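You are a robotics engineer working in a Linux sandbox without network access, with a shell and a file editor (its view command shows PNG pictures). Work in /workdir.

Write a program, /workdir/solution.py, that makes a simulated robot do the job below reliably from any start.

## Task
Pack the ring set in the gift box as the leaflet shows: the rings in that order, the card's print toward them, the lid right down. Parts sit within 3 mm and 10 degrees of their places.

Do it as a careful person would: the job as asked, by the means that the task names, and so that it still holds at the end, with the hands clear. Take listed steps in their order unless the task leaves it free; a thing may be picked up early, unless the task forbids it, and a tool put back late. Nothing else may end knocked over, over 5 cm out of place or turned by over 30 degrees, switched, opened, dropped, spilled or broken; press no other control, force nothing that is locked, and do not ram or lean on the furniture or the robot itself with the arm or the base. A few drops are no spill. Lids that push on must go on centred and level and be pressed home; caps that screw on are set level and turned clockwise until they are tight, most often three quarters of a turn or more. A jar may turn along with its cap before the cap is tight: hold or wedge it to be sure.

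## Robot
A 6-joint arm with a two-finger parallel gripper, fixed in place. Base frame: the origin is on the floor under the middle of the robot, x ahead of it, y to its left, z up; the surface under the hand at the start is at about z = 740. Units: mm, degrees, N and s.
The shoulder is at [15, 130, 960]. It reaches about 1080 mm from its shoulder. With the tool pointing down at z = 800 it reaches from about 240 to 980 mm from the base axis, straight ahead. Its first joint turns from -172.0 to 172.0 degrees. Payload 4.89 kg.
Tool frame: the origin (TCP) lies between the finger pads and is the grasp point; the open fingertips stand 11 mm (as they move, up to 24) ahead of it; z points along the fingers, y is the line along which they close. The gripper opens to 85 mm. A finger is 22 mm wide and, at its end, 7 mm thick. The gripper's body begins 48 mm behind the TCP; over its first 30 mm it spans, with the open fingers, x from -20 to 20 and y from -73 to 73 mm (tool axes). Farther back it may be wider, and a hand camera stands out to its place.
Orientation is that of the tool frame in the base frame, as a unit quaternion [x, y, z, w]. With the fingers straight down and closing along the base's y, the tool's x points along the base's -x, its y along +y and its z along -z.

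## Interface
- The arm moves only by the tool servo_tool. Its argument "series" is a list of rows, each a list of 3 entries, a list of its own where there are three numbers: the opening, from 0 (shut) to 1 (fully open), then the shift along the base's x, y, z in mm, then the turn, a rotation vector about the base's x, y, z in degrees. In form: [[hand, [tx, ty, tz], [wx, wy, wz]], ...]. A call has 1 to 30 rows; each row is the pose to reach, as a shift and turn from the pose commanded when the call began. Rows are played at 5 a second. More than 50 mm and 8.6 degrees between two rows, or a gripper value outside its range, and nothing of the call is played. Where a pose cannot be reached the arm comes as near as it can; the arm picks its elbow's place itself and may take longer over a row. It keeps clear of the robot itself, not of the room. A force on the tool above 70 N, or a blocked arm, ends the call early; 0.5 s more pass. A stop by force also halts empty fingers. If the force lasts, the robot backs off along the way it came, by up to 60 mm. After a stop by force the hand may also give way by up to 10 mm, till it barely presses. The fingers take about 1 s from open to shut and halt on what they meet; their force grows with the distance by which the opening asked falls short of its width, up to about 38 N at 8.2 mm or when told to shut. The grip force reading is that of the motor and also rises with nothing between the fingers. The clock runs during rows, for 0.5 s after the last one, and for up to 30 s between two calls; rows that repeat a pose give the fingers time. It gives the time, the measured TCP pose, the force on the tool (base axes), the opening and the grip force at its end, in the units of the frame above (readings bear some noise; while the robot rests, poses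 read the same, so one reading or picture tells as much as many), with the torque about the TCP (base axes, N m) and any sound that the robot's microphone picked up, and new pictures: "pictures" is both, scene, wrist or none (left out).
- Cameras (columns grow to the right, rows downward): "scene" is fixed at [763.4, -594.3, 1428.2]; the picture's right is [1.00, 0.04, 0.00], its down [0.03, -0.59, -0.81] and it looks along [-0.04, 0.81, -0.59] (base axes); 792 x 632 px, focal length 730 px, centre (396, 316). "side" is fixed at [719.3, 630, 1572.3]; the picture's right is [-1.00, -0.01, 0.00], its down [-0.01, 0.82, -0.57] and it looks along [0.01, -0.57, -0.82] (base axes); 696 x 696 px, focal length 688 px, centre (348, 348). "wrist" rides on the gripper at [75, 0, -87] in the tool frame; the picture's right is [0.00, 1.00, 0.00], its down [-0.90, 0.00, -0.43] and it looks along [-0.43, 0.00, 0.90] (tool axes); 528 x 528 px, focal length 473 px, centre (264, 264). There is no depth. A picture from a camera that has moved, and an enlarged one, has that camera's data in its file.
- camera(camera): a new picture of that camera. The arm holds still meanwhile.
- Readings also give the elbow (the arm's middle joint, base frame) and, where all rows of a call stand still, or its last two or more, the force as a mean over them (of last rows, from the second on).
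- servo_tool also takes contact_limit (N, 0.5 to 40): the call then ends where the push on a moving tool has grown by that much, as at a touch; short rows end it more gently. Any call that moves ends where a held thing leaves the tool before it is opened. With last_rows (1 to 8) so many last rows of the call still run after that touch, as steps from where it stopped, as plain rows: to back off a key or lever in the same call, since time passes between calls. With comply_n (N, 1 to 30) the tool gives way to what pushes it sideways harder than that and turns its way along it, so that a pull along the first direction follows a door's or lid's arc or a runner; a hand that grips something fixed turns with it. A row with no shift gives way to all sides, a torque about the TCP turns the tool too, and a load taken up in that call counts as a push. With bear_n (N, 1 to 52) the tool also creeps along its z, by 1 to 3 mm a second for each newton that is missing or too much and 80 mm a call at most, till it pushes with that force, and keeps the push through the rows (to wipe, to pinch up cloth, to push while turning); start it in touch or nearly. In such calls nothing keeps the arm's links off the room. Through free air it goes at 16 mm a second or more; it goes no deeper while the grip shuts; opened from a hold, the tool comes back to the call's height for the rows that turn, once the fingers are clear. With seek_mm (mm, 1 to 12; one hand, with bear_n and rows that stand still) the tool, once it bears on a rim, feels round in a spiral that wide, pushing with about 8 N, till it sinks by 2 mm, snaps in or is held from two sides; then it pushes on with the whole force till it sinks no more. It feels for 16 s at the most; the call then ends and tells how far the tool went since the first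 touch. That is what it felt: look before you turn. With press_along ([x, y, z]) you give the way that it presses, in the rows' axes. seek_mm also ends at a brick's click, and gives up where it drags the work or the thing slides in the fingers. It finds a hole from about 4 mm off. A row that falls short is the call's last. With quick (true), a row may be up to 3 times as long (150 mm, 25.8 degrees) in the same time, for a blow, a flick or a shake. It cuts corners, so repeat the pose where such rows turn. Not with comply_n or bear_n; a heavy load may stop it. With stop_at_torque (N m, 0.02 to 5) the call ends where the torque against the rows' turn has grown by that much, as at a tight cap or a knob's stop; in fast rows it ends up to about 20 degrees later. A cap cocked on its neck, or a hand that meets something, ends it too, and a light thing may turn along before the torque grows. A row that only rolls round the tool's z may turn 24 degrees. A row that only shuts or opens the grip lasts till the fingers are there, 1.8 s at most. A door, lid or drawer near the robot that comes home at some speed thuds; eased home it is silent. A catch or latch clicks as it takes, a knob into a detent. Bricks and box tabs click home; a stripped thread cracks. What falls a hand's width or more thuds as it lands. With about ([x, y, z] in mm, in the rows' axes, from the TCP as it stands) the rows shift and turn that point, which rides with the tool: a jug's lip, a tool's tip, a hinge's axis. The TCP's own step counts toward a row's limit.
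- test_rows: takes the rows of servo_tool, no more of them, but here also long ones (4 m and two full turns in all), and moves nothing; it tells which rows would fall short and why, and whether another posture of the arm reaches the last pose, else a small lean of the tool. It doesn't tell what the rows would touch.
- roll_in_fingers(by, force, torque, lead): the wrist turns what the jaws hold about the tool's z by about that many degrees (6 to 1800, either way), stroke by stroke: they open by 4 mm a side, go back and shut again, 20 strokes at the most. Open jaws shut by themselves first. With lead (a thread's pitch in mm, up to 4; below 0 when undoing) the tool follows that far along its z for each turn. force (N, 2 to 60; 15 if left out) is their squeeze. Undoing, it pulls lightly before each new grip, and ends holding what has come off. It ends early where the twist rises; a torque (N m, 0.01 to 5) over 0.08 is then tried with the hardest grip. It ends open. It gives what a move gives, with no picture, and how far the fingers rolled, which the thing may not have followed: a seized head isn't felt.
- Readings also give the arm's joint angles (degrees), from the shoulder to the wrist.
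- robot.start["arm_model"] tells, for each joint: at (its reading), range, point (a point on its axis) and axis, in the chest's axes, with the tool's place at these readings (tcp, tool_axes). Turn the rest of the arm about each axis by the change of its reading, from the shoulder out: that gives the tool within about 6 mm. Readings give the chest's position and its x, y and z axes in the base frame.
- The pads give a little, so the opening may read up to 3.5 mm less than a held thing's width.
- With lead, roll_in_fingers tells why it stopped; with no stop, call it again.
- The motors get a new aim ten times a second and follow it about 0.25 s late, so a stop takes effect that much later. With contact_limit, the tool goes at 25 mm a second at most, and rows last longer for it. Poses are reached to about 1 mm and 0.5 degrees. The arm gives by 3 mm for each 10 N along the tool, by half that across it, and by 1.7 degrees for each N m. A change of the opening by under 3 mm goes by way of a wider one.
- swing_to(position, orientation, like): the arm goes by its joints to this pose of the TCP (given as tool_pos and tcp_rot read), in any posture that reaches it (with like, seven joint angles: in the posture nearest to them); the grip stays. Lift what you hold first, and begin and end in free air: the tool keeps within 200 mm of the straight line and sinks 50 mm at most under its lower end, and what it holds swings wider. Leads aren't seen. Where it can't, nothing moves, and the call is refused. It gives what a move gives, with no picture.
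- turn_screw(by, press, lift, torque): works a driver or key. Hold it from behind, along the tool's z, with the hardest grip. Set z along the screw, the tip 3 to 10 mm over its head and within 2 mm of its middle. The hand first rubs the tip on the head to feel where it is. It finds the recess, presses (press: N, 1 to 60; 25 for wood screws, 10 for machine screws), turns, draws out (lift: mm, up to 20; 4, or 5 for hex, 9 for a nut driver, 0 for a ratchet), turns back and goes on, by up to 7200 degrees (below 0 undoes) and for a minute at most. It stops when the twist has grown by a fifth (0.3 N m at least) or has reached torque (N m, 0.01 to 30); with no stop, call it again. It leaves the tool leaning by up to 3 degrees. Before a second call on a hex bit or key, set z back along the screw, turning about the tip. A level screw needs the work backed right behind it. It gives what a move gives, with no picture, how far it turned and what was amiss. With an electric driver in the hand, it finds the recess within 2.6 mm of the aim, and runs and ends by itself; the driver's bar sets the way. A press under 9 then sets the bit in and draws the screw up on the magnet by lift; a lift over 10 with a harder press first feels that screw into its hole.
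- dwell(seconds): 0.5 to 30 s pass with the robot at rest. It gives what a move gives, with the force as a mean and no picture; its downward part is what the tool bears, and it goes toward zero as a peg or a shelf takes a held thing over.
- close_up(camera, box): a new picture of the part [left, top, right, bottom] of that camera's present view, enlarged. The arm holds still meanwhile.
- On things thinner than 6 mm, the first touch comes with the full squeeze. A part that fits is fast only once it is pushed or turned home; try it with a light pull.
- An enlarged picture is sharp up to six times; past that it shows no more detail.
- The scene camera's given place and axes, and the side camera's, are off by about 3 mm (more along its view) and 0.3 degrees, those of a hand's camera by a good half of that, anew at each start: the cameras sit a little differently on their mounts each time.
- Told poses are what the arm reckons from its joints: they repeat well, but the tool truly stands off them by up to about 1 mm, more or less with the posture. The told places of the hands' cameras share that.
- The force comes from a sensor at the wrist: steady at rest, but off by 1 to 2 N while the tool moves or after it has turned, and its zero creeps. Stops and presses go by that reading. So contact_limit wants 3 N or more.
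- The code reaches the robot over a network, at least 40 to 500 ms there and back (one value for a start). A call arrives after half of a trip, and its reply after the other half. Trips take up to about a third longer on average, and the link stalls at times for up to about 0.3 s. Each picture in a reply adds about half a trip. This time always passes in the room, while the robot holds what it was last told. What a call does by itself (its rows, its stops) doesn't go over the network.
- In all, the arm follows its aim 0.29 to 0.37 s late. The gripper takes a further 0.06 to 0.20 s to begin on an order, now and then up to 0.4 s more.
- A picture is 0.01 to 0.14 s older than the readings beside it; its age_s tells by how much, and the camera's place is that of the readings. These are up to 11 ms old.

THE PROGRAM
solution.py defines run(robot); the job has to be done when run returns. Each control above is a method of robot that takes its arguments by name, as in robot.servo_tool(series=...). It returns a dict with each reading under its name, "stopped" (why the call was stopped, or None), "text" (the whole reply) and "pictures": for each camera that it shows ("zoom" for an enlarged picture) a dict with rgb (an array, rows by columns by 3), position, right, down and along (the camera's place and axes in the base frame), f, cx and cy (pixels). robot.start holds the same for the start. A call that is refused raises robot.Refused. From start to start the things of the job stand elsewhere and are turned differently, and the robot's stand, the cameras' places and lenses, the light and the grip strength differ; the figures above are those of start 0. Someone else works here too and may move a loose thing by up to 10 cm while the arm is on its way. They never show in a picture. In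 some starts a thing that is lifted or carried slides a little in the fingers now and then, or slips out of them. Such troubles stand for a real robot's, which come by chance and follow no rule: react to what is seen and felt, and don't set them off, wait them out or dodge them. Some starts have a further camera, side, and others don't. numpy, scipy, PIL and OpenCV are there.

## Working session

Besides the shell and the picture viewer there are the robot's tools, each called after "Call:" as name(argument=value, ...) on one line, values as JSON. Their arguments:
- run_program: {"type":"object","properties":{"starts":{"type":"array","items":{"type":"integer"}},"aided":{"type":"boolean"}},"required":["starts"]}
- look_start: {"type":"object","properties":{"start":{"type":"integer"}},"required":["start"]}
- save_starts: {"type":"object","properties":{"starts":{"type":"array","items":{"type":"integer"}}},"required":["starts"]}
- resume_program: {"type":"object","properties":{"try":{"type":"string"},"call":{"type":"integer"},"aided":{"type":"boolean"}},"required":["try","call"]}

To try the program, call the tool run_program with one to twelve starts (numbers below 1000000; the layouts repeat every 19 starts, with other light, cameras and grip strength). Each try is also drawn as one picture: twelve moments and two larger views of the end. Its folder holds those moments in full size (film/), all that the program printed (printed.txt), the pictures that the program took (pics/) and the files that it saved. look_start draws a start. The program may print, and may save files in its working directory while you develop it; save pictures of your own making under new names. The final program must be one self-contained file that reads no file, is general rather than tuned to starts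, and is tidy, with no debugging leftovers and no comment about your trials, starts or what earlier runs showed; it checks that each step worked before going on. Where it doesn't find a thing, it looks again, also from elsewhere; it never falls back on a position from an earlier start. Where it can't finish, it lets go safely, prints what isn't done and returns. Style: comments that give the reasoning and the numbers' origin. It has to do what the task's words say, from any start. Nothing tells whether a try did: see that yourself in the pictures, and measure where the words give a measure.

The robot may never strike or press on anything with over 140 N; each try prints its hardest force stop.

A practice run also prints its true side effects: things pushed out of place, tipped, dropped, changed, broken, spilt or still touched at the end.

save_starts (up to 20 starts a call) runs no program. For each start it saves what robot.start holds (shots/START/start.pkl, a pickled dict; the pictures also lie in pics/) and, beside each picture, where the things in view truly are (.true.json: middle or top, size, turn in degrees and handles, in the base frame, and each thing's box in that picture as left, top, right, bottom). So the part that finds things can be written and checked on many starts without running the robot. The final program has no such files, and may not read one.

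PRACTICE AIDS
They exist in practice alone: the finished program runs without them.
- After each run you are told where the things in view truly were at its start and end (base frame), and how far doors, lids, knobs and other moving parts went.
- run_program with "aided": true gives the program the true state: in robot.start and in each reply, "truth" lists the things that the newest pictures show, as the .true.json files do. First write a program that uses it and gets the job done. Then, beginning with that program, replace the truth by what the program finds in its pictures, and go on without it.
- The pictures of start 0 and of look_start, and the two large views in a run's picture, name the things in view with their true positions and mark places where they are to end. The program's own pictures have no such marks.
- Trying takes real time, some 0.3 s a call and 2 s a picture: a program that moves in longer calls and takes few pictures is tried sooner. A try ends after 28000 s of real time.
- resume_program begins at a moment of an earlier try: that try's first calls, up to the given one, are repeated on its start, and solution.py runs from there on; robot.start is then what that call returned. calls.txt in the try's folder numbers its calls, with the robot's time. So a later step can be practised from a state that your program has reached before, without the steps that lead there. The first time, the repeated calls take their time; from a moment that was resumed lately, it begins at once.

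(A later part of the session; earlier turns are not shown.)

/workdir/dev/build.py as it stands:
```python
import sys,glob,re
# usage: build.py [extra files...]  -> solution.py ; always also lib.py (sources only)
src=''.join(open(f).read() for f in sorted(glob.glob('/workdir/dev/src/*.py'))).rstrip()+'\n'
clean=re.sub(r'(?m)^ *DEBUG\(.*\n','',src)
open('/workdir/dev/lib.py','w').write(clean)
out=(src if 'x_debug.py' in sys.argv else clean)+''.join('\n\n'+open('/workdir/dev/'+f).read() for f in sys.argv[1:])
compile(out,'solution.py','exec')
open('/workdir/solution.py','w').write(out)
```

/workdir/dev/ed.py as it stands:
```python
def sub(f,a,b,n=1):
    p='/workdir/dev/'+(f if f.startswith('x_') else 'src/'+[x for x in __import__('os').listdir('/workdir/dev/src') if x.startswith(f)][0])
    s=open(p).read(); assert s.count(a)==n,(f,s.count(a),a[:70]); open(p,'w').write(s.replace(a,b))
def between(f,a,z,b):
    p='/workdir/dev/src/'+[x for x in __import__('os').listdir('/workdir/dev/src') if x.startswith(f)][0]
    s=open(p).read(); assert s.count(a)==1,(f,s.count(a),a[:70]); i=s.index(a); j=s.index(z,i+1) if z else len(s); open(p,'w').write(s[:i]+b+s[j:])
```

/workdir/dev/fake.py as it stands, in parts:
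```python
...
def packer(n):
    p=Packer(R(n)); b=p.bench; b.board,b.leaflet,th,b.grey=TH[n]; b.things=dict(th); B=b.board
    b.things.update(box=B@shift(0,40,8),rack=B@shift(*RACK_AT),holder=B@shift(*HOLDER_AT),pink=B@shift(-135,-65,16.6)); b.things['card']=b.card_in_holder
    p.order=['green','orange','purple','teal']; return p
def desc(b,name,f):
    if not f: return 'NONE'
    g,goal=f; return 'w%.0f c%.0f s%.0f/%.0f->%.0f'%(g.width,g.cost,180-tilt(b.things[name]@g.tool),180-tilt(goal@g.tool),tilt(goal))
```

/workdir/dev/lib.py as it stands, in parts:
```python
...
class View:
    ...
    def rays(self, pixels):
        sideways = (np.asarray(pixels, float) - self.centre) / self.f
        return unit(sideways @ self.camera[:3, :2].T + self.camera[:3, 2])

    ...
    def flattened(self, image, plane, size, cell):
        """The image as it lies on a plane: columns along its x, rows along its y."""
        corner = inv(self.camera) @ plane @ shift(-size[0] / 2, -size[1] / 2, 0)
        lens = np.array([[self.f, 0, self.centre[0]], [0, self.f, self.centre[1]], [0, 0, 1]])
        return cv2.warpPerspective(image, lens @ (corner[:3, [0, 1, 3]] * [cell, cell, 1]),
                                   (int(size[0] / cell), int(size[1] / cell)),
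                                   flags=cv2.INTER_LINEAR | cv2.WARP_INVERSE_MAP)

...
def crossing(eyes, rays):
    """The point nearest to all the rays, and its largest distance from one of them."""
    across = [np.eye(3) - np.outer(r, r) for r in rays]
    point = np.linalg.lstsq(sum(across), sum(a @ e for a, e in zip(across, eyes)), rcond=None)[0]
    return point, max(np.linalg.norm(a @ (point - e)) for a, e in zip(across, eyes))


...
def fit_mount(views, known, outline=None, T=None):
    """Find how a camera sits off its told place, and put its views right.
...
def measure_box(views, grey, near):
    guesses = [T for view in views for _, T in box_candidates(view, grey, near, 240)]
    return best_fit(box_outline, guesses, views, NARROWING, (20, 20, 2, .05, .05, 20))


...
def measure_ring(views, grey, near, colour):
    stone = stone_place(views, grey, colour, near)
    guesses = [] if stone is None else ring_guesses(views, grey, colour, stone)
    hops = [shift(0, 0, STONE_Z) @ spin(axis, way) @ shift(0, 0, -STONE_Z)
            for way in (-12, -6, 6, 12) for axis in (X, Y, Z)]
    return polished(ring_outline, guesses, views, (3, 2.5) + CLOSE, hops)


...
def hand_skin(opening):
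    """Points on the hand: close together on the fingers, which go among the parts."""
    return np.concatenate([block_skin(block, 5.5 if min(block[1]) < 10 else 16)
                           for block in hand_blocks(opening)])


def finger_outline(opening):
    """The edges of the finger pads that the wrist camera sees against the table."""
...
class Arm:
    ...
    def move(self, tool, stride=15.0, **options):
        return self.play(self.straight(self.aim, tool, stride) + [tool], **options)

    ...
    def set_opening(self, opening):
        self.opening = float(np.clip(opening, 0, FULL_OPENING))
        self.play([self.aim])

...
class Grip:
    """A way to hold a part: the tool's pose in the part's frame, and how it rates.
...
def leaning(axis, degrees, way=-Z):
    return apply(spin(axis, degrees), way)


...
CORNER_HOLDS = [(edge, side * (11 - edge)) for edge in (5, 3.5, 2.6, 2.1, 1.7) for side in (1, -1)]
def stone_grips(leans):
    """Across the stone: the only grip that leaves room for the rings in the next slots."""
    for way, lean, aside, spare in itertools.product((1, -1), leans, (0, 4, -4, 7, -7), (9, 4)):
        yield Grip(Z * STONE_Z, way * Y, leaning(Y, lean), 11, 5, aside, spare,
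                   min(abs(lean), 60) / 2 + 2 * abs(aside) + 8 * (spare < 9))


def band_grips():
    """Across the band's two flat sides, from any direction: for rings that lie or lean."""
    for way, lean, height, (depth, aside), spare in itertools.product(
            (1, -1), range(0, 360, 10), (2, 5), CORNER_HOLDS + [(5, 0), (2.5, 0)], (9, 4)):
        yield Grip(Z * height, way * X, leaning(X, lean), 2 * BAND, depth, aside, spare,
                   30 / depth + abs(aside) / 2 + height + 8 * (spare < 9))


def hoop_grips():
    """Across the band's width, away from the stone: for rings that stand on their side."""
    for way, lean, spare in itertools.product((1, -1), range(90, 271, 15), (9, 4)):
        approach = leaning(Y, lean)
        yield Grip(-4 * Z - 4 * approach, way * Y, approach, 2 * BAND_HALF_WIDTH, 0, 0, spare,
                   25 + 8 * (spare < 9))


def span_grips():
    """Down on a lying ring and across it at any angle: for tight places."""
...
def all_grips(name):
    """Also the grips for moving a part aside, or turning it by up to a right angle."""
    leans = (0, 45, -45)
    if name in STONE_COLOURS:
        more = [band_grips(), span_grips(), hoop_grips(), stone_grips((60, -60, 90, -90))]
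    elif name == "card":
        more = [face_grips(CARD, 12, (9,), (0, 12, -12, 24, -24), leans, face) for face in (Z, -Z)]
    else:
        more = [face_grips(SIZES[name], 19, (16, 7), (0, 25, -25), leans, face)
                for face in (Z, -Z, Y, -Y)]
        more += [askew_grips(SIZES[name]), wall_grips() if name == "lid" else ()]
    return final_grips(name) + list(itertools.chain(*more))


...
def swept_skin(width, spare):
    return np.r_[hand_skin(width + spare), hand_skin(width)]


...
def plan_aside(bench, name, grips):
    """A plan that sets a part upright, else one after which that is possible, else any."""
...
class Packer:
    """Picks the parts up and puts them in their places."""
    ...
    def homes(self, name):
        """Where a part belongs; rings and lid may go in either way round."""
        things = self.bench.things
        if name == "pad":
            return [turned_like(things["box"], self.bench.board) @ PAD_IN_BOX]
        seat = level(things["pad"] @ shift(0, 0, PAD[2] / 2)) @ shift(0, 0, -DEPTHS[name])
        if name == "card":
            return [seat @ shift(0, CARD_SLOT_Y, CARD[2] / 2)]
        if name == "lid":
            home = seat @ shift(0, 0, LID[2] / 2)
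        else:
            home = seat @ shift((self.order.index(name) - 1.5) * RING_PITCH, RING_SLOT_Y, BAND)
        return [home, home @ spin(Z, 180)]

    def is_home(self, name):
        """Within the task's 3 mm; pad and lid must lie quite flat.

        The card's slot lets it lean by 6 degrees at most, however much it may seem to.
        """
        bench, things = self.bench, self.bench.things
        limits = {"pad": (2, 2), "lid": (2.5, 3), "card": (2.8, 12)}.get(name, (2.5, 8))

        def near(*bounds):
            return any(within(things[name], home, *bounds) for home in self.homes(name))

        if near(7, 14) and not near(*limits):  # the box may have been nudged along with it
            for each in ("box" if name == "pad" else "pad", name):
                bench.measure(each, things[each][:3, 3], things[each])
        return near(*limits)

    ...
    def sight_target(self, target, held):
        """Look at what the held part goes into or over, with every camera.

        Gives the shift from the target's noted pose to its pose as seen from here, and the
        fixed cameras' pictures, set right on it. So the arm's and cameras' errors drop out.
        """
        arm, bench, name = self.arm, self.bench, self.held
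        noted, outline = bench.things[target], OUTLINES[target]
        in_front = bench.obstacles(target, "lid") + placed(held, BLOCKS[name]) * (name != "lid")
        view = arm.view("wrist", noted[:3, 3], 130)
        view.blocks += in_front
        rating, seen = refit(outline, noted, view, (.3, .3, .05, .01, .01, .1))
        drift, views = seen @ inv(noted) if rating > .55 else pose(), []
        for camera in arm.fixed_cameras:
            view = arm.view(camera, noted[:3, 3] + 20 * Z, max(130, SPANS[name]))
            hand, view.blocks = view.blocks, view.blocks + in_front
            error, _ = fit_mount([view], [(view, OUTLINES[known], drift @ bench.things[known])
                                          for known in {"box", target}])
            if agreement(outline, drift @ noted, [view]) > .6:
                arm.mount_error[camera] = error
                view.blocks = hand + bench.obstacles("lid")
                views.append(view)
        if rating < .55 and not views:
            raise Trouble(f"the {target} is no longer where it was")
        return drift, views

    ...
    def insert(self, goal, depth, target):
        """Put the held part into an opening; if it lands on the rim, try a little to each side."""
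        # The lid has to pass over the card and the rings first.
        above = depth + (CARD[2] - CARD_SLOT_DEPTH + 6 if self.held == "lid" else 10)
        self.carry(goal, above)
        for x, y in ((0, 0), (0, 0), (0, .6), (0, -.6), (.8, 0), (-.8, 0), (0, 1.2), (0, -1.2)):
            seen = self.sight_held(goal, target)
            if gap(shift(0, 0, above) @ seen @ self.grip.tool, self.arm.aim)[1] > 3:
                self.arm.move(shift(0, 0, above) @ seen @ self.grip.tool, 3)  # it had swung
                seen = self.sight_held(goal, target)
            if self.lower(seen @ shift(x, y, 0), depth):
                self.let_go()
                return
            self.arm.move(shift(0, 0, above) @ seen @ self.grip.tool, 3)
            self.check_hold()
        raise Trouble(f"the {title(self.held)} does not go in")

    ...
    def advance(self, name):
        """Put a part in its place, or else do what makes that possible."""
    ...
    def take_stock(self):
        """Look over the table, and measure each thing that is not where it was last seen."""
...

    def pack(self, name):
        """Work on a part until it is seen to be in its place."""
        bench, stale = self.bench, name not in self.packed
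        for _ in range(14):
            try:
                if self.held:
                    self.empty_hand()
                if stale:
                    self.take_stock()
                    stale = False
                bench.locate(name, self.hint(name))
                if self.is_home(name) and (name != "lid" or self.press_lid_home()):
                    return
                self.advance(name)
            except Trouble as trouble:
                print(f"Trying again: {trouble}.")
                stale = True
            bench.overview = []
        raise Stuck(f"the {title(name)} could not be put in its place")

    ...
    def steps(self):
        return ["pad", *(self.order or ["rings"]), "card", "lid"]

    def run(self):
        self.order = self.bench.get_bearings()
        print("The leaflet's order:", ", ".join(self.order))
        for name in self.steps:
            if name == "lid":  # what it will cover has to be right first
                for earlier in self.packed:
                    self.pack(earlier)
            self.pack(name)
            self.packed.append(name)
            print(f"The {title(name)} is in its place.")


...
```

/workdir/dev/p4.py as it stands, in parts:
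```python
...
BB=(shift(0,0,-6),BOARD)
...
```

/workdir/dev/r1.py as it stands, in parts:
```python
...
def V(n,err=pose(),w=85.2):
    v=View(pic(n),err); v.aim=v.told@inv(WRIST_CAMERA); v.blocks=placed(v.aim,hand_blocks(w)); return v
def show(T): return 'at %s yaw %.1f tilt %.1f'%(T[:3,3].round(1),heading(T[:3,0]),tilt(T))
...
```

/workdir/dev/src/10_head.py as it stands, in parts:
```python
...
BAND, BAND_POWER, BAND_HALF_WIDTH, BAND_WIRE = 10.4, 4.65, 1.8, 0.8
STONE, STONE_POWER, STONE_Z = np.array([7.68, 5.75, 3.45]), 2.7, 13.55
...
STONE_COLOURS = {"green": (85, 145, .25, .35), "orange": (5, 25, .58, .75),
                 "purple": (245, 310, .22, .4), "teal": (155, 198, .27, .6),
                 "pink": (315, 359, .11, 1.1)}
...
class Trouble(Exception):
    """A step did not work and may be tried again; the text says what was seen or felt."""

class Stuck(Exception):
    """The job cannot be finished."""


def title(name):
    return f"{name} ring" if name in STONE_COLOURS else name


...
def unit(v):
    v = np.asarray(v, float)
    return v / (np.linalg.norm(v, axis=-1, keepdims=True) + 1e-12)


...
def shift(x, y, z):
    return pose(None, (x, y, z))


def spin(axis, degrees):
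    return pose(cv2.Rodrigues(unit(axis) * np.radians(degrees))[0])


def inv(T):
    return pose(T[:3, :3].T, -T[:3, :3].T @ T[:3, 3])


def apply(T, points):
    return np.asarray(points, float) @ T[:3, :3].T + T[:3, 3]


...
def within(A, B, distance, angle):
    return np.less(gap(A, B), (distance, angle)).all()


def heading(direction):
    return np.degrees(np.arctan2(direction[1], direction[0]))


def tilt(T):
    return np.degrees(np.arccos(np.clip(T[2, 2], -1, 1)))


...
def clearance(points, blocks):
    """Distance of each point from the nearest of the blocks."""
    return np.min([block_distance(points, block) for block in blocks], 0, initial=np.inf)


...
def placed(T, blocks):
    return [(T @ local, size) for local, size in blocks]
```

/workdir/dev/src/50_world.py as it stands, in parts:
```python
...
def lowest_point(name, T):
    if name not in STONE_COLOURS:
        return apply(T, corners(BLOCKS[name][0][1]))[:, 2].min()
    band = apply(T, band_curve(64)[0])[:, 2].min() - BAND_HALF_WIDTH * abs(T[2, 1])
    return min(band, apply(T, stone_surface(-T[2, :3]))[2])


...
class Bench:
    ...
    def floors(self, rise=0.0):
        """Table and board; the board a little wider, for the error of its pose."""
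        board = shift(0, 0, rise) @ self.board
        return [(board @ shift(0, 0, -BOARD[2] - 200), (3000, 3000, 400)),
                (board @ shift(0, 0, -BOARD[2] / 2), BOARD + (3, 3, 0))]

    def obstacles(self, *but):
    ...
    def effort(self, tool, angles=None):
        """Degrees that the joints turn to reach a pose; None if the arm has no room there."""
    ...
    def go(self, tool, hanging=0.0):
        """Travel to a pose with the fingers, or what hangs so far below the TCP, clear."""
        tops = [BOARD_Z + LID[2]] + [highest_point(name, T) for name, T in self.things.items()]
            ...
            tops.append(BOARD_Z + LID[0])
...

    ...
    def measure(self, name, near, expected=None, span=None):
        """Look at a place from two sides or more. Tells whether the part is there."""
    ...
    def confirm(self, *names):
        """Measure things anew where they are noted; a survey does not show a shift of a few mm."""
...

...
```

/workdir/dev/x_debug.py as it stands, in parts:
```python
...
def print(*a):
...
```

```bash
cd /workdir/dev; cat > e_tmp.py <<'E'
from ed import *
sub('10','''class Stuck(Exception):''','''class Misfit(Trouble):
    """The opening for the held part is not where it was noted."""


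class Stuck(Exception):''')
sub('60','''        bench, things = self.bench, self.bench.things
        limits =''','''        things = self.bench.things
        limits =''')
sub('60','''        if near(7, 14) and not near(*limits):  # the box may have been nudged along with it
            for each in ("box" if name == "pad" else "pad", name):
                bench.measure(each, things[each][:3, 3], things[each])
''','''        if near(20, 14) and not near(*limits):  # the box may have been nudged along with it
            self.bench.confirm("box", "pad", name)
''')
sub('60','''raise Trouble(f"the {target} is no longer where it was")''','''raise Misfit(f"the {target} is no longer where it was")''')
sub('60','''raise Trouble(f"the {title(self.held)} does not go in")''','''raise Misfit(f"the {title(self.held)} does not go in")''')
sub('60','''    def pack(self, name):
        """Work on a part until it is seen to be in its place."""
        bench, stale = self.bench, name not in self.packed
''','''    def pack(self, name, stale=True):
        """Work on a part until it is seen to be in its place; if stale, take stock first."""
        bench, misfit = self.bench, False
''')
sub('60','''                    self.take_stock()
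                    stale = False
''','''                    self.take_stock()
                if misfit:
                    bench.confirm("box", "pad")
                stale = misfit = False
''')
sub('60','''                stale = True
            bench.overview''','''                stale, misfit = True, misfit or isinstance(trouble, Misfit)
            bench.overview''')
sub('60','''                    self.pack(earlier)
''','''                    self.pack(earlier, stale=earlier == "pad")
''')
E
python3 e_tmp.py; python3 build.py; cat > r4.py <<'E'
import r1
from r1 import *
from fake import packer,desc
r1.RUN='/workdir/runs/045_start140/pics/'
board=shift(803,11,752)@spin(Z,-45)
v=V(5); grey=np.median(v.flattened(v.rgb,board,(300,160),3),(0,1)); grey*=min(1,255/1.4/grey.max())
views=[V(n) for n in (11,12,16,17,21,22)]+[V(24,w=40)]
fingers=[(views[i],finger_outline(85.2 if i<6 else 40),views[i].aim) for i in (0,2,4,6)]
fit_mount(views,fingers)
near=np.array([832,40,760.]); _,box=measure_box(views[1::2],grey,near)
err,box=fit_mount(views,fingers,box_outline,box)
p=packer(140%19); b=p.bench; b.things['pad']=p.homes('pad')[0]; b.things['green']=p.homes('green')[0]; p.packed=['pad','green']
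for ns in ((217,219),(229,231),(240,242),(251,253)):
    vs=[V(n,err) for n in ns]; near=crossing([v.eye for v in vs],[v.rays(v.size/2) for v in vs])[0]
    r,T=measure_ring(vs,grey,near,'orange'); b.things['orange']=T
    print(r,show(T),apply(inv(b.board),T[:3,3]),lowest_point('orange',T)); print(inv(b.board)@T)
    print(desc(b,'orange',plan_aside(b,'orange',all_grips('orange'))))
    res=[]
    for g in all_grips('orange'):
        tool=T@g.tool
        if tilt(tool)<115: continue
        skin=swept_skin(g.width,g.spare); P=apply(tool,skin)
        res.append((min(clearance(P,b.floors()).min()-.2,(clearance(P,b.obstacles('orange'))-np.clip(-skin[:,2]/15,0,6)).min()),g.width,g.spare,g.cost,180-tilt(tool)))
    print(np.array(sorted(res)[::-1][:8]))
E
python3 r4.py
```

```text
0.954287630993147 at [627.9 124.9 760.9] yaw -62.6 tilt 37.6 [-204.39  -43.21    8.91] 751.3120523705013
[[   0.95    0.2    -0.24 -204.39]
 [  -0.3     0.77   -0.56  -43.21]
 [   0.07    0.61    0.79    8.91]
 [   0.      0.      0.      1.  ]]
w21 c32 s9/30->0
[[ 1.11 20.8   4.   32.3   4.94]
 [ 1.11 20.8   4.   32.3   4.94]
 [ 1.01 20.8   4.   32.3   8.5 ]
 [ 1.01 20.8   4.   32.3   8.5 ]
 [ 0.91 20.8   4.   32.3  13.27]
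 [ 0.91 20.8   4.   32.3  13.27]
 [ 0.81 20.8   9.   38.   61.68]
 [ 0.81 20.8   4.   46.   61.68]]
0.9331375394082939 at [627.8 125.2 761.1] yaw -62.5 tilt 37.2 [-204.68  -43.07    9.08] 751.4454943893078
[[   0.95    0.2    -0.24 -204.68]
 [  -0.3     0.78   -0.56  -43.07]
 [   0.07    0.6     0.8     9.08]
 [   0.      0.      0.      1.  ]]
w21 c24 s17/20->0
[[ 1.29 20.8   4.   32.3   8.13]
 [ 1.29 20.8   4.   32.3   8.13]
 [ 1.27 20.8   4.   32.3   5.21]
 [ 1.27 20.8   4.   32.3   5.21]
 [ 1.07 20.8   4.   32.3  13.71]
 [ 1.07 20.8   4.   32.3  13.71]
 [ 1.04 20.8   9.   38.   62.13]
 [ 1.04 20.8   4.   46.   62.13]]
0.8750023981756629 at [627.7 124.8 762. ] yaw -62.4 tilt 37.0 [-204.42  -43.4    10.  ] 752.3528837144856
[[   0.95    0.2    -0.23 -204.42]
 [  -0.3     0.78   -0.55  -43.4 ]
 [   0.07    0.6     0.8    10.  ]
 [   0.      0.      0.      1.  ]]
w21 c32 s17/20->0
[[ 1.44 20.8   4.   46.   62.27]
 [ 1.23 20.8   4.   32.3   7.98]
 [ 1.23 20.8   4.   32.3   7.98]
 [ 1.22 20.8   4.   32.3  17.3 ]
 [ 1.22 20.8   4.   32.3  17.3 ]
 [ 1.11 20.8   4.   35.3  43.36]
 [ 1.11 20.8   4.   35.3  43.36]
 [ 1.   20.8   9.   38.   62.27]]
0.9280613434089132 at [627.8 125.2 761.3] yaw -62.2 tilt 37.1 [-204.63  -43.11    9.31] 751.6820835035605
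[[   0.95    0.2    -0.23 -204.63]
 [  -0.3     0.78   -0.56  -43.11]
 [   0.07    0.6     0.8     9.31]
 [   0.      0.      0.      1.  ]]
w21 c24 s17/20->0
[[ 1.44 20.8   4.   32.3   8.01]
 [ 1.44 20.8   4.   32.3   8.01]
 [ 1.31 20.8   4.   32.3   5.13]
 [ 1.31 20.8   4.   32.3   5.13]
 [ 1.23 20.8   9.   38.   62.18]
 [ 1.23 20.8   4.   46.   62.18]
 [ 1.16 20.8   4.   35.3  53.21]
 [ 1.16 20.8   4.   35.3  53.21]]
```

```bash
cd /workdir/dev; cat > p7.py <<'E'
from p4 import *
H=eval(sys.argv[3])
def band_grips():
    for way, lean, height, (depth, aside), spare in itertools.product(
            (1, -1), range(0, 360, 10), H, CORNER_HOLDS + [(5, 0), (2.5, 0)], (9, 4)):
        yield Grip(Z * height, way * X, leaning(X, lean), 2 * BAND, depth, aside, spare,
                   30 / depth + abs(aside) / 2 + max(height,-8*height) + 8 * (spare < 9))
lib.band_grips=band_grips
def flat(T):
    s=np.sign(T[2,1]); z=unit(T[:3,2]*[1,1,0]); R=spin(Z,heading(z)+90*s)@spin(X,81*s); return shift(T[0,3],T[1,3],752-lowest_point('teal',R))@R
for it in range(int(sys.argv[2])):
    n=rng.integers(19); p=packer(n); b=p.bench; B=b.board; name='purple'
    for k in p.steps[:p.steps.index(name)]: b.things[k]=p.homes(k)[0]; p.packed.append(k)
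    del b.things[name]
    while 1:
        where=rng.choice(['rack+','rack-','edge','box'])
        x,y0,dy,z={'rack+':(rng.uniform(-220,-50),-20,-1,0),'rack-':(rng.uniform(-220,-50),-99,1,0),'edge':(rng.uniform(-240,0),-135,1,-12),'box':(rng.uniform(-55,55),-20,1,0)}[where]
        lean=rng.uniform(20,65); roll=rng.choice([0,0,90,-90,180]); yaw=rng.uniform(-25,25)
        R0=spin(Z,yaw)@spin(X,-dy*lean)@spin(Y,roll)
        obs=b.obstacles()+([] if z==0 else placed(B,[BB])); T=None
        for y in y0+dy*np.arange(0,40,.3):
            U=B@shift(x,y,z-lowest_point(name,R0))@R0
            if clearance(apply(U,rp),obs).min()<0: break
            T=U
        if T is not None: break
    b.things[name]=T; log=[]; t0=time.time(); res='LOOP'
    def pick(nm,g): p.held,p.grip=nm,g
    def put(goal,*a):
        log.append(p.held[:2]+':'+desc(b,p.held,(p.grip,goal))); b.things[p.held]=flat(goal) if p.held in STONE_COLOURS and tilt(goal)>1 else goal; p.held=None
    p.pick,p.insert,p.set_down=pick,put,put
    for k in range(8):
        if any(within(b.things[name],h,.5,1) for h in p.homes(name)): res='ok'; break
        try: p.advance(name)
        except Trouble: res='NOHOLD'; break
    print(res,it,where,'lean %.0f roll %d yaw %.0f'%(lean,roll,yaw),'%.0fs'%(time.time()-t0),len(log),log[:3],flush=True)
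E
export OMP_NUM_THREADS=1; (timeout 550 python3 p7.py 1 50 "(2,5)" > /tmp/a.txt & timeout 550 python3 p7.py 1 50 "(2,5,-2)" > /tmp/b.txt; wait); cut -c1-110 /tmp/a.txt; echo; grep -v ^ok /tmp/b.txt; wc -l /tmp/b.txt
```

```text
ok 0 box lean 58 roll 0 yaw 15 5s 3 ['pu:w21 c18 s12/11->81', 'pu:w21 c21 s41/40->0', 'pu:w11 c0 s0/0->0']
ok 1 edge lean 37 roll -90 yaw -1 3s 3 ['pu:w27 c37 s54/0->81', 'pu:w21 c21 s41/40->0', 'pu:w11 c0 s0/0->0']
ok 2 rack+ lean 47 roll 0 yaw 12 2s 2 ['pu:w21 c21 s17/30->0', 'pu:w11 c0 s0/0->0']
NOHOLD 3 rack+ lean 63 roll -90 yaw 2 9s 0 []
NOHOLD 4 box lean 50 roll 90 yaw -17 4s 0 []
NOHOLD 5 rack+ lean 25 roll -90 yaw -7 8s 0 []
NOHOLD 6 rack+ lean 24 roll 180 yaw 8 19s 0 []
ok 7 rack+ lean 37 roll -90 yaw -24 5s 3 ['pu:w27 c37 s53/0->81', 'pu:w21 c21 s41/40->0', 'pu:w11 c0 s0/0->0']
ok 8 rack+ lean 34 roll -90 yaw 16 12s 3 ['pu:w29 c47 s56/18->90', 'pu:w21 c21 s41/40->0', 'pu:w11 c0 s0/0->0'
ok 9 box lean 26 roll 0 yaw -6 1s 2 ['pu:w21 c18 s6/20->0', 'pu:w11 c0 s0/0->0']
ok 10 rack- lean 48 roll 180 yaw -19 4s 3 ['pu:w21 c35 s22/29->81', 'pu:w21 c21 s41/40->0', 'pu:w11 c0 s0/0->0
NOHOLD 11 box lean 56 roll 90 yaw 14 4s 0 []
ok 12 box lean 23 roll 0 yaw 7 2s 2 ['pu:w21 c21 s3/20->0', 'pu:w11 c0 s0/0->0']
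ok 13 box lean 32 roll 180 yaw 3 3s 3 ['pu:w21 c24 s28/39->81', 'pu:w21 c21 s41/40->0', 'pu:w11 c0 s0/0->0']
NOHOLD 14 edge lean 41 roll 180 yaw -22 8s 0 []
ok 15 edge lean 63 roll 0 yaw 7 4s 3 ['pu:w21 c18 s7/11->81', 'pu:w21 c21 s41/40->0', 'pu:w11 c0 s0/0->0']
ok 16 edge lean 64 roll 0 yaw -7 4s 3 ['pu:w21 c18 s6/11->81', 'pu:w21 c21 s41/40->0', 'pu:w11 c0 s0/0->0']
ok 17 rack- lean 32 roll 0 yaw 4 2s 2 ['pu:w21 c24 s2/30->0', 'pu:w11 c0 s0/0->0']
ok 18 box lean 26 roll -90 yaw 17 5s 3 ['pu:w27 c37 s65/0->81', 'pu:w21 c21 s41/40->0', 'pu:w11 c0 s0/0->0']
ok 19 box lean 43 roll 0 yaw -1 1s 2 ['pu:w21 c14 s13/30->0', 'pu:w11 c0 s0/0->0']
ok 20 edge lean 43 roll -90 yaw -16 6s 3 ['pu:w29 c47 s47/11->90', 'pu:w21 c21 s41/40->0', 'pu:w11 c0 s0/0->0'
NOHOLD 21 rack- lean 57 roll 90 yaw -22 9s 0 []
ok 22 box lean 40 roll 0 yaw 7 1s 2 ['pu:w21 c21 s10/30->0', 'pu:w11 c0 s0/0->0']
ok 23 box lean 39 roll 0 yaw -19 2s 2 ['pu:w21 c32 s9/30->0', 'pu:w11 c0 s0/0->0']
ok 24 box lean 57 roll 0 yaw -15 2s 2 ['pu:w21 c24 s17/40->0', 'pu:w11 c0 s0/0->0']
ok 25 edge lean 41 roll 90 yaw 7 4s 3 ['pu:w29 c47 s49/12->90', 'pu:w21 c21 s41/40->0', 'pu:w11 c0 s0/0->0']
ok 26 rack- lean 41 roll 90 yaw -11 10s 4 ['te:w11 c0 s0/0->0', 'pu:w27 c37 s50/0->81', 'pu:w21 c21 s41/40->0'
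ok 27 rack+ lean 30 roll 180 yaw -9 39s 3 ['pu:w4 c33 s30/10->170', 'pu:w21 c21 s41/40->0', 'pu:w11 c0 s0/0->0
NOHOLD 28 edge lean 48 roll 0 yaw -20 5s 0 []
ok 29 box lean 51 roll 0 yaw -3 1s 2 ['pu:w21 c14 s21/30->0', 'pu:w11 c0 s0/0->0']
ok 30 rack- lean 38 roll -90 yaw -17 16s 3 ['pu:w29 c47 s53/15->90', 'pu:w21 c21 s41/40->0', 'pu:w11 c0 s0/0->
ok 31 rack+ lean 45 roll 0 yaw 18 2s 2 ['pu:w21 c21 s15/30->0', 'pu:w11 c0 s0/0->0']
ok 32 rack+ lean 46 roll 90 yaw 11 10s 3 ['pu:w27 c37 s45/0->81', 'pu:w21 c21 s41/40->0', 'pu:w11 c0 s0/0->0']
NOHOLD 33 rack+ lean 27 roll 90 yaw 21 9s 0 []
NOHOLD 34 rack+ lean 62 roll -90 yaw -17 5s 0 []
ok 35 edge lean 52 roll -90 yaw 23 3s 3 ['pu:w27 c37 s39/0->81', 'pu:w21 c21 s41/40->0', 'pu:w11 c0 s0/0->0']
ok 36 box lean 48 roll 0 yaw 19 2s 2 ['pu:w21 c24 s8/40->0', 'pu:w11 c0 s0/0->0']
ok 37 edge lean 60 roll 180 yaw -4 3s 3 ['pu:w21 c21 s20/19->81', 'pu:w21 c21 s41/40->0', 'pu:w11 c0 s0/0->0']
NOHOLD 38 rack- lean 27 roll -90 yaw 2 4s 0 []
ok 39 edge lean 62 roll 0 yaw 19 1s 2 ['pu:w21 c21 s32/30->0', 'pu:w11 c0 s0/0->0']
NOHOLD 40 rack+ lean 28 roll 0 yaw -21 28s 0 []
ok 41 box lean 37 roll 0 yaw -9 1s 2 ['pu:w21 c18 s17/20->0', 'pu:w11 c0 s0/0->0']
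NOHOLD 42 edge lean 53 roll -90 yaw -1 9s 0 []
NOHOLD 43 rack- lean 40 roll 90 yaw 5 9s 0 []
ok 44 rack- lean 53 roll 0 yaw -9 1s 2 ['pu:w21 c17 s23/30->0', 'pu:w11 c0 s0/0->0']
ok 45 edge lean 62 roll 180 yaw 20 3s 3 ['pu:w21 c35 s18/19->81', 'pu:w21 c21 s41/40->0', 'pu:w11 c0 s0/0->0']
NOHOLD 46 edge lean 43 roll 180 yaw -20 8s 0 []
ok 47 box lean 49 roll 180 yaw -7 3s 3 ['pu:w21 c21 s21/29->81', 'pu:w21 c21 s41/40->0', 'pu:w11 c0 s0/0->0']
ok 48 rack+ lean 24 roll 0 yaw 1 2s 2 ['pu:w21 c24 s4/20->0', 'pu:w11 c0 s0/0->0']
ok 49 rack- lean 40 roll 0 yaw 19 2s 2 ['pu:w21 c32 s10/30->0', 'pu:w11 c0 s0/0->0']

NOHOLD 3 rack+ lean 63 roll -90 yaw 2 13s 0 []
NOHOLD 4 box lean 50 roll 90 yaw -17 6s 0 []
NOHOLD 5 rack+ lean 25 roll -90 yaw -7 11s 0 []
NOHOLD 11 box lean 56 roll 90 yaw 14 6s 0 []
NOHOLD 21 rack- lean 57 roll 90 yaw -22 13s 0 []
NOHOLD 33 rack+ lean 27 roll 90 yaw 21 11s 0 []
NOHOLD 34 rack+ lean 62 roll -90 yaw -17 6s 0 []
NOHOLD 38 rack- lean 27 roll -90 yaw 2 6s 0 []
NOHOLD 42 edge lean 53 roll -90 yaw -1 12s 0 []
NOHOLD 43 rack- lean 40 roll 90 yaw 5 13s 0 []
50 /tmp/b.txt
```

```bash
cd /workdir/dev; cat > e_tmp.py <<'E'
from ed import *
sub('60','''            (1, -1), range(0, 360, 10), (2, 5), CORNER_HOLDS + [(5, 0), (2.5, 0)], (9, 4)):
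        yield Grip(Z * height, way * X, leaning(X, lean), 2 * BAND, depth, aside, spare,
                   30 / depth + abs(aside) / 2 + height + 8 * (spare < 9))
''','''            (1, -1), range(0, 360, 10), (2, 5, -2), CORNER_HOLDS + [(5, 0), (2.5, 0)], (9, 4)):
        # Held below its middle, a ring is top-heavy and may swing.
        yield Grip(Z * height, way * X, leaning(X, lean), 2 * BAND, depth, aside, spare,
                   30 / depth + abs(aside) / 2 + height + 25 * (height < 0) + 8 * (spare < 9))


def crown_grips():
    """From the stone's top to the band's bottom: for rings that lean sideways on something."""
    top = STONE_Z + STONE[2]
    for way, lean, aside, spare in itertools.product(
            (1, -1), range(0, 360, 15), (0, 7.5, -7.5), (9, 4)):
        yield Grip(Z * (top - BAND) / 2, way * Z, leaning(Z, lean, Y), top + BAND, 3.5, aside,
                   spare, 60 + abs(aside) + 8 * (spare < 9))
''')
sub('60','''        more = [band_grips(), span_grips(), hoop_grips(), stone_grips((60, -60, 90, -90))]''','''        more = [band_grips(), span_grips(), hoop_grips(), crown_grips(),
                stone_grips((60, -60, 90, -90))]''')
E
python3 e_tmp.py; python3 build.py; sed -i 's/^lib.band_grips=band_grips//' p7.py
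export OMP_NUM_THREADS=1; (timeout 550 python3 p7.py 1 50 0 > /tmp/a.txt & timeout 550 python3 p7.py 2 50 0 > /tmp/b.txt; wait); grep -E "^[NL]|c[67][0-9]" /tmp/a.txt /tmp/b.txt | cut -c1-130; wc -l /tmp/[ab].txt
```

```text
/tmp/a.txt:ok 3 rack+ lean 63 roll -90 yaw 2 11s 3 ['pu:w27 c68 s3/43->90', 'pu:w21 c21 s41/40->0', 'pu:w11 c0 s0/0->0']
/tmp/a.txt:ok 4 box lean 50 roll 90 yaw -17 16s 3 ['pu:w27 c76 s10/30->90', 'pu:w21 c21 s41/40->0', 'pu:w11 c0 s0/0->0']
/tmp/a.txt:NOHOLD 5 rack+ lean 25 roll -90 yaw -7 14s 0 []
/tmp/a.txt:ok 11 box lean 56 roll 90 yaw 14 31s 3 ['pu:w27 c76 s4/36->90', 'pu:w21 c21 s41/40->0', 'pu:w11 c0 s0/0->0']
/tmp/a.txt:ok 21 rack- lean 57 roll 90 yaw -22 10s 3 ['pu:w27 c76 s3/37->90', 'pu:w21 c21 s41/40->0', 'pu:w11 c0 s0/0->0']
/tmp/a.txt:NOHOLD 33 rack+ lean 27 roll 90 yaw 21 15s 0 []
/tmp/a.txt:ok 34 rack+ lean 62 roll -90 yaw -17 26s 3 ['pu:w27 c68 s2/42->90', 'pu:w21 c21 s41/40->0', 'pu:w11 c0 s0/0->0']
/tmp/a.txt:ok 38 rack- lean 27 roll -90 yaw 2 23s 3 ['pu:w27 c68 s12/52->90', 'pu:w21 c21 s41/40->0', 'pu:w11 c0 s0/0->0']
/tmp/a.txt:ok 42 edge lean 53 roll -90 yaw -1 6s 3 ['pu:w27 c68 s7/33->90', 'pu:w21 c21 s41/40->0', 'pu:w11 c0 s0/0->0']
/tmp/a.txt:ok 43 rack- lean 40 roll 90 yaw 5 28s 3 ['pu:w27 c68 s5/35->90', 'pu:w21 c21 s41/40->0', 'pu:w11 c0 s0/0->0']
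/tmp/b.txt:ok 0 rack+ lean 53 roll 90 yaw -11 16s 3 ['pu:w27 c76 s7/33->90', 'pu:w21 c21 s41/40->0', 'pu:w11 c0 s0/0->0']
/tmp/b.txt:ok 1 rack- lean 51 roll -90 yaw -11 6s 3 ['pu:w27 c68 s9/31->90', 'pu:w21 c21 s41/40->0', 'pu:w11 c0 s0/0->0']
/tmp/b.txt:ok 3 box lean 50 roll -90 yaw 12 13s 3 ['pu:w27 c68 s10/30->90', 'pu:w21 c21 s41/40->0', 'pu:w11 c0 s0/0->0']
/tmp/b.txt:ok 4 rack- lean 27 roll 90 yaw 5 21s 3 ['pu:w27 c68 s18/22->90', 'pu:w21 c21 s41/40->0', 'pu:w11 c0 s0/0->0']
/tmp/b.txt:NOHOLD 8 rack+ lean 27 roll -90 yaw -10 16s 0 []
/tmp/b.txt:NOHOLD 17 box lean 26 roll 90 yaw 16 14s 0 []
/tmp/b.txt:ok 19 rack- lean 56 roll -90 yaw -7 6s 3 ['pu:w27 c68 s4/36->90', 'pu:w21 c21 s41/40->0', 'pu:w11 c0 s0/0->0']
/tmp/b.txt:ok 22 rack- lean 52 roll 90 yaw -11 23s 3 ['pu:w27 c68 s7/47->90', 'pu:w21 c21 s41/40->0', 'pu:w11 c0 s0/0->0']
/tmp/b.txt:ok 23 edge lean 56 roll -90 yaw 6 13s 3 ['pu:w27 c68 s11/51->90', 'pu:w21 c21 s41/40->0', 'pu:w11 c0 s0/0->0']
/tmp/b.txt:NOHOLD 29 box lean 29 roll -90 yaw -22 8s 0 []
/tmp/b.txt:ok 30 rack- lean 60 roll 90 yaw 6 11s 3 ['pu:w27 c68 s0/40->90', 'pu:w21 c21 s41/40->0', 'pu:w11 c0 s0/0->0']
/tmp/b.txt:ok 33 rack- lean 57 roll 90 yaw 12 22s 3 ['pu:w27 c68 s3/37->90', 'pu:w21 c21 s41/40->0', 'pu:w11 c0 s0/0->0']
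/tmp/b.txt:NOHOLD 37 rack- lean 22 roll -90 yaw 8 14s 0 []
/tmp/b.txt:ok 39 box lean 62 roll 90 yaw 6 12s 3 ['pu:w27 c68 s2/42->90', 'pu:w21 c21 s41/40->0', 'pu:w11 c0 s0/0->0']
/tmp/b.txt:NOHOLD 40 box lean 55 roll -90 yaw 22 8s 0 []
/tmp/b.txt:NOHOLD 43 rack- lean 61 roll -90 yaw -19 15s 0 []
/tmp/b.txt:ok 44 rack+ lean 27 roll -90 yaw -1 23s 3 ['pu:w27 c68 s3/37->90', 'pu:w21 c21 s41/40->0', 'pu:w11 c0 s0/0->0']
/tmp/b.txt:ok 47 edge lean 58 roll -90 yaw 10 6s 3 ['pu:w27 c68 s13/53->90', 'pu:w21 c21 s41/40->0', 'pu:w11 c0 s0/0->0']
  50 /tmp/a.txt
  50 /tmp/b.txt
 100 total
```

```bash
cd /workdir/dev; cat > x_nudge.py <<'E'
import os
_r2=np.random.default_rng(int.from_bytes(os.urandom(4),'little'))
CAP=1100
_when=set(_r2.choice(['pick pad','pick orange','after purple','pick card','after card','pick lid'],3,replace=False))
def _nudge(self,key):
    if key not in _when: return
    _when.discard(key)
    arm,b=self.arm,self.bench; box=b.things['box']; d=_r2.uniform(3,9); op=arm.opening
    for k in _r2.permutation(6):
        at,way=[((-57,0),X),((57,0),-X),((0,-27.5),Y),((0,27.5),-Y),((25,-27.5),Y),((-25,27.5),-Y)][k]
        for yaw in (0,180):
            tool=box@shift(*at,-4+24.6)@shift(*-way*16)@spin(Z,heading(way)+yaw)@spin(Y,180)
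            if b.effort(tool) is None or clearance(apply(tool,hand_skin(0)),b.obstacles()).min()<3: continue
            arm.set_opening(0); b.go(tool); arm.move(shift(*box[:3,:3]@way*(5+d))@tool,2); arm.move(tool,3); arm.move(shift(0,0,70)@tool); arm.set_opening(op)
            print('Trace NUDGE',key,k,round(d,1)); return
_pick=Packer.pick
def _pk(self,name,grip):
    _nudge(self,'pick '+name); _pick(self,name,grip)
Packer.pick=_pk
_ins=Packer.insert
def _in(self,goal,depth,target):
    name=self.held; _ins(self,goal,depth,target)
    if target=='pad': _nudge(self,'after '+name)
Packer.insert=_in
E
python3 build.py x_debug.py x_nudge.py
```

```text
(no output)
```

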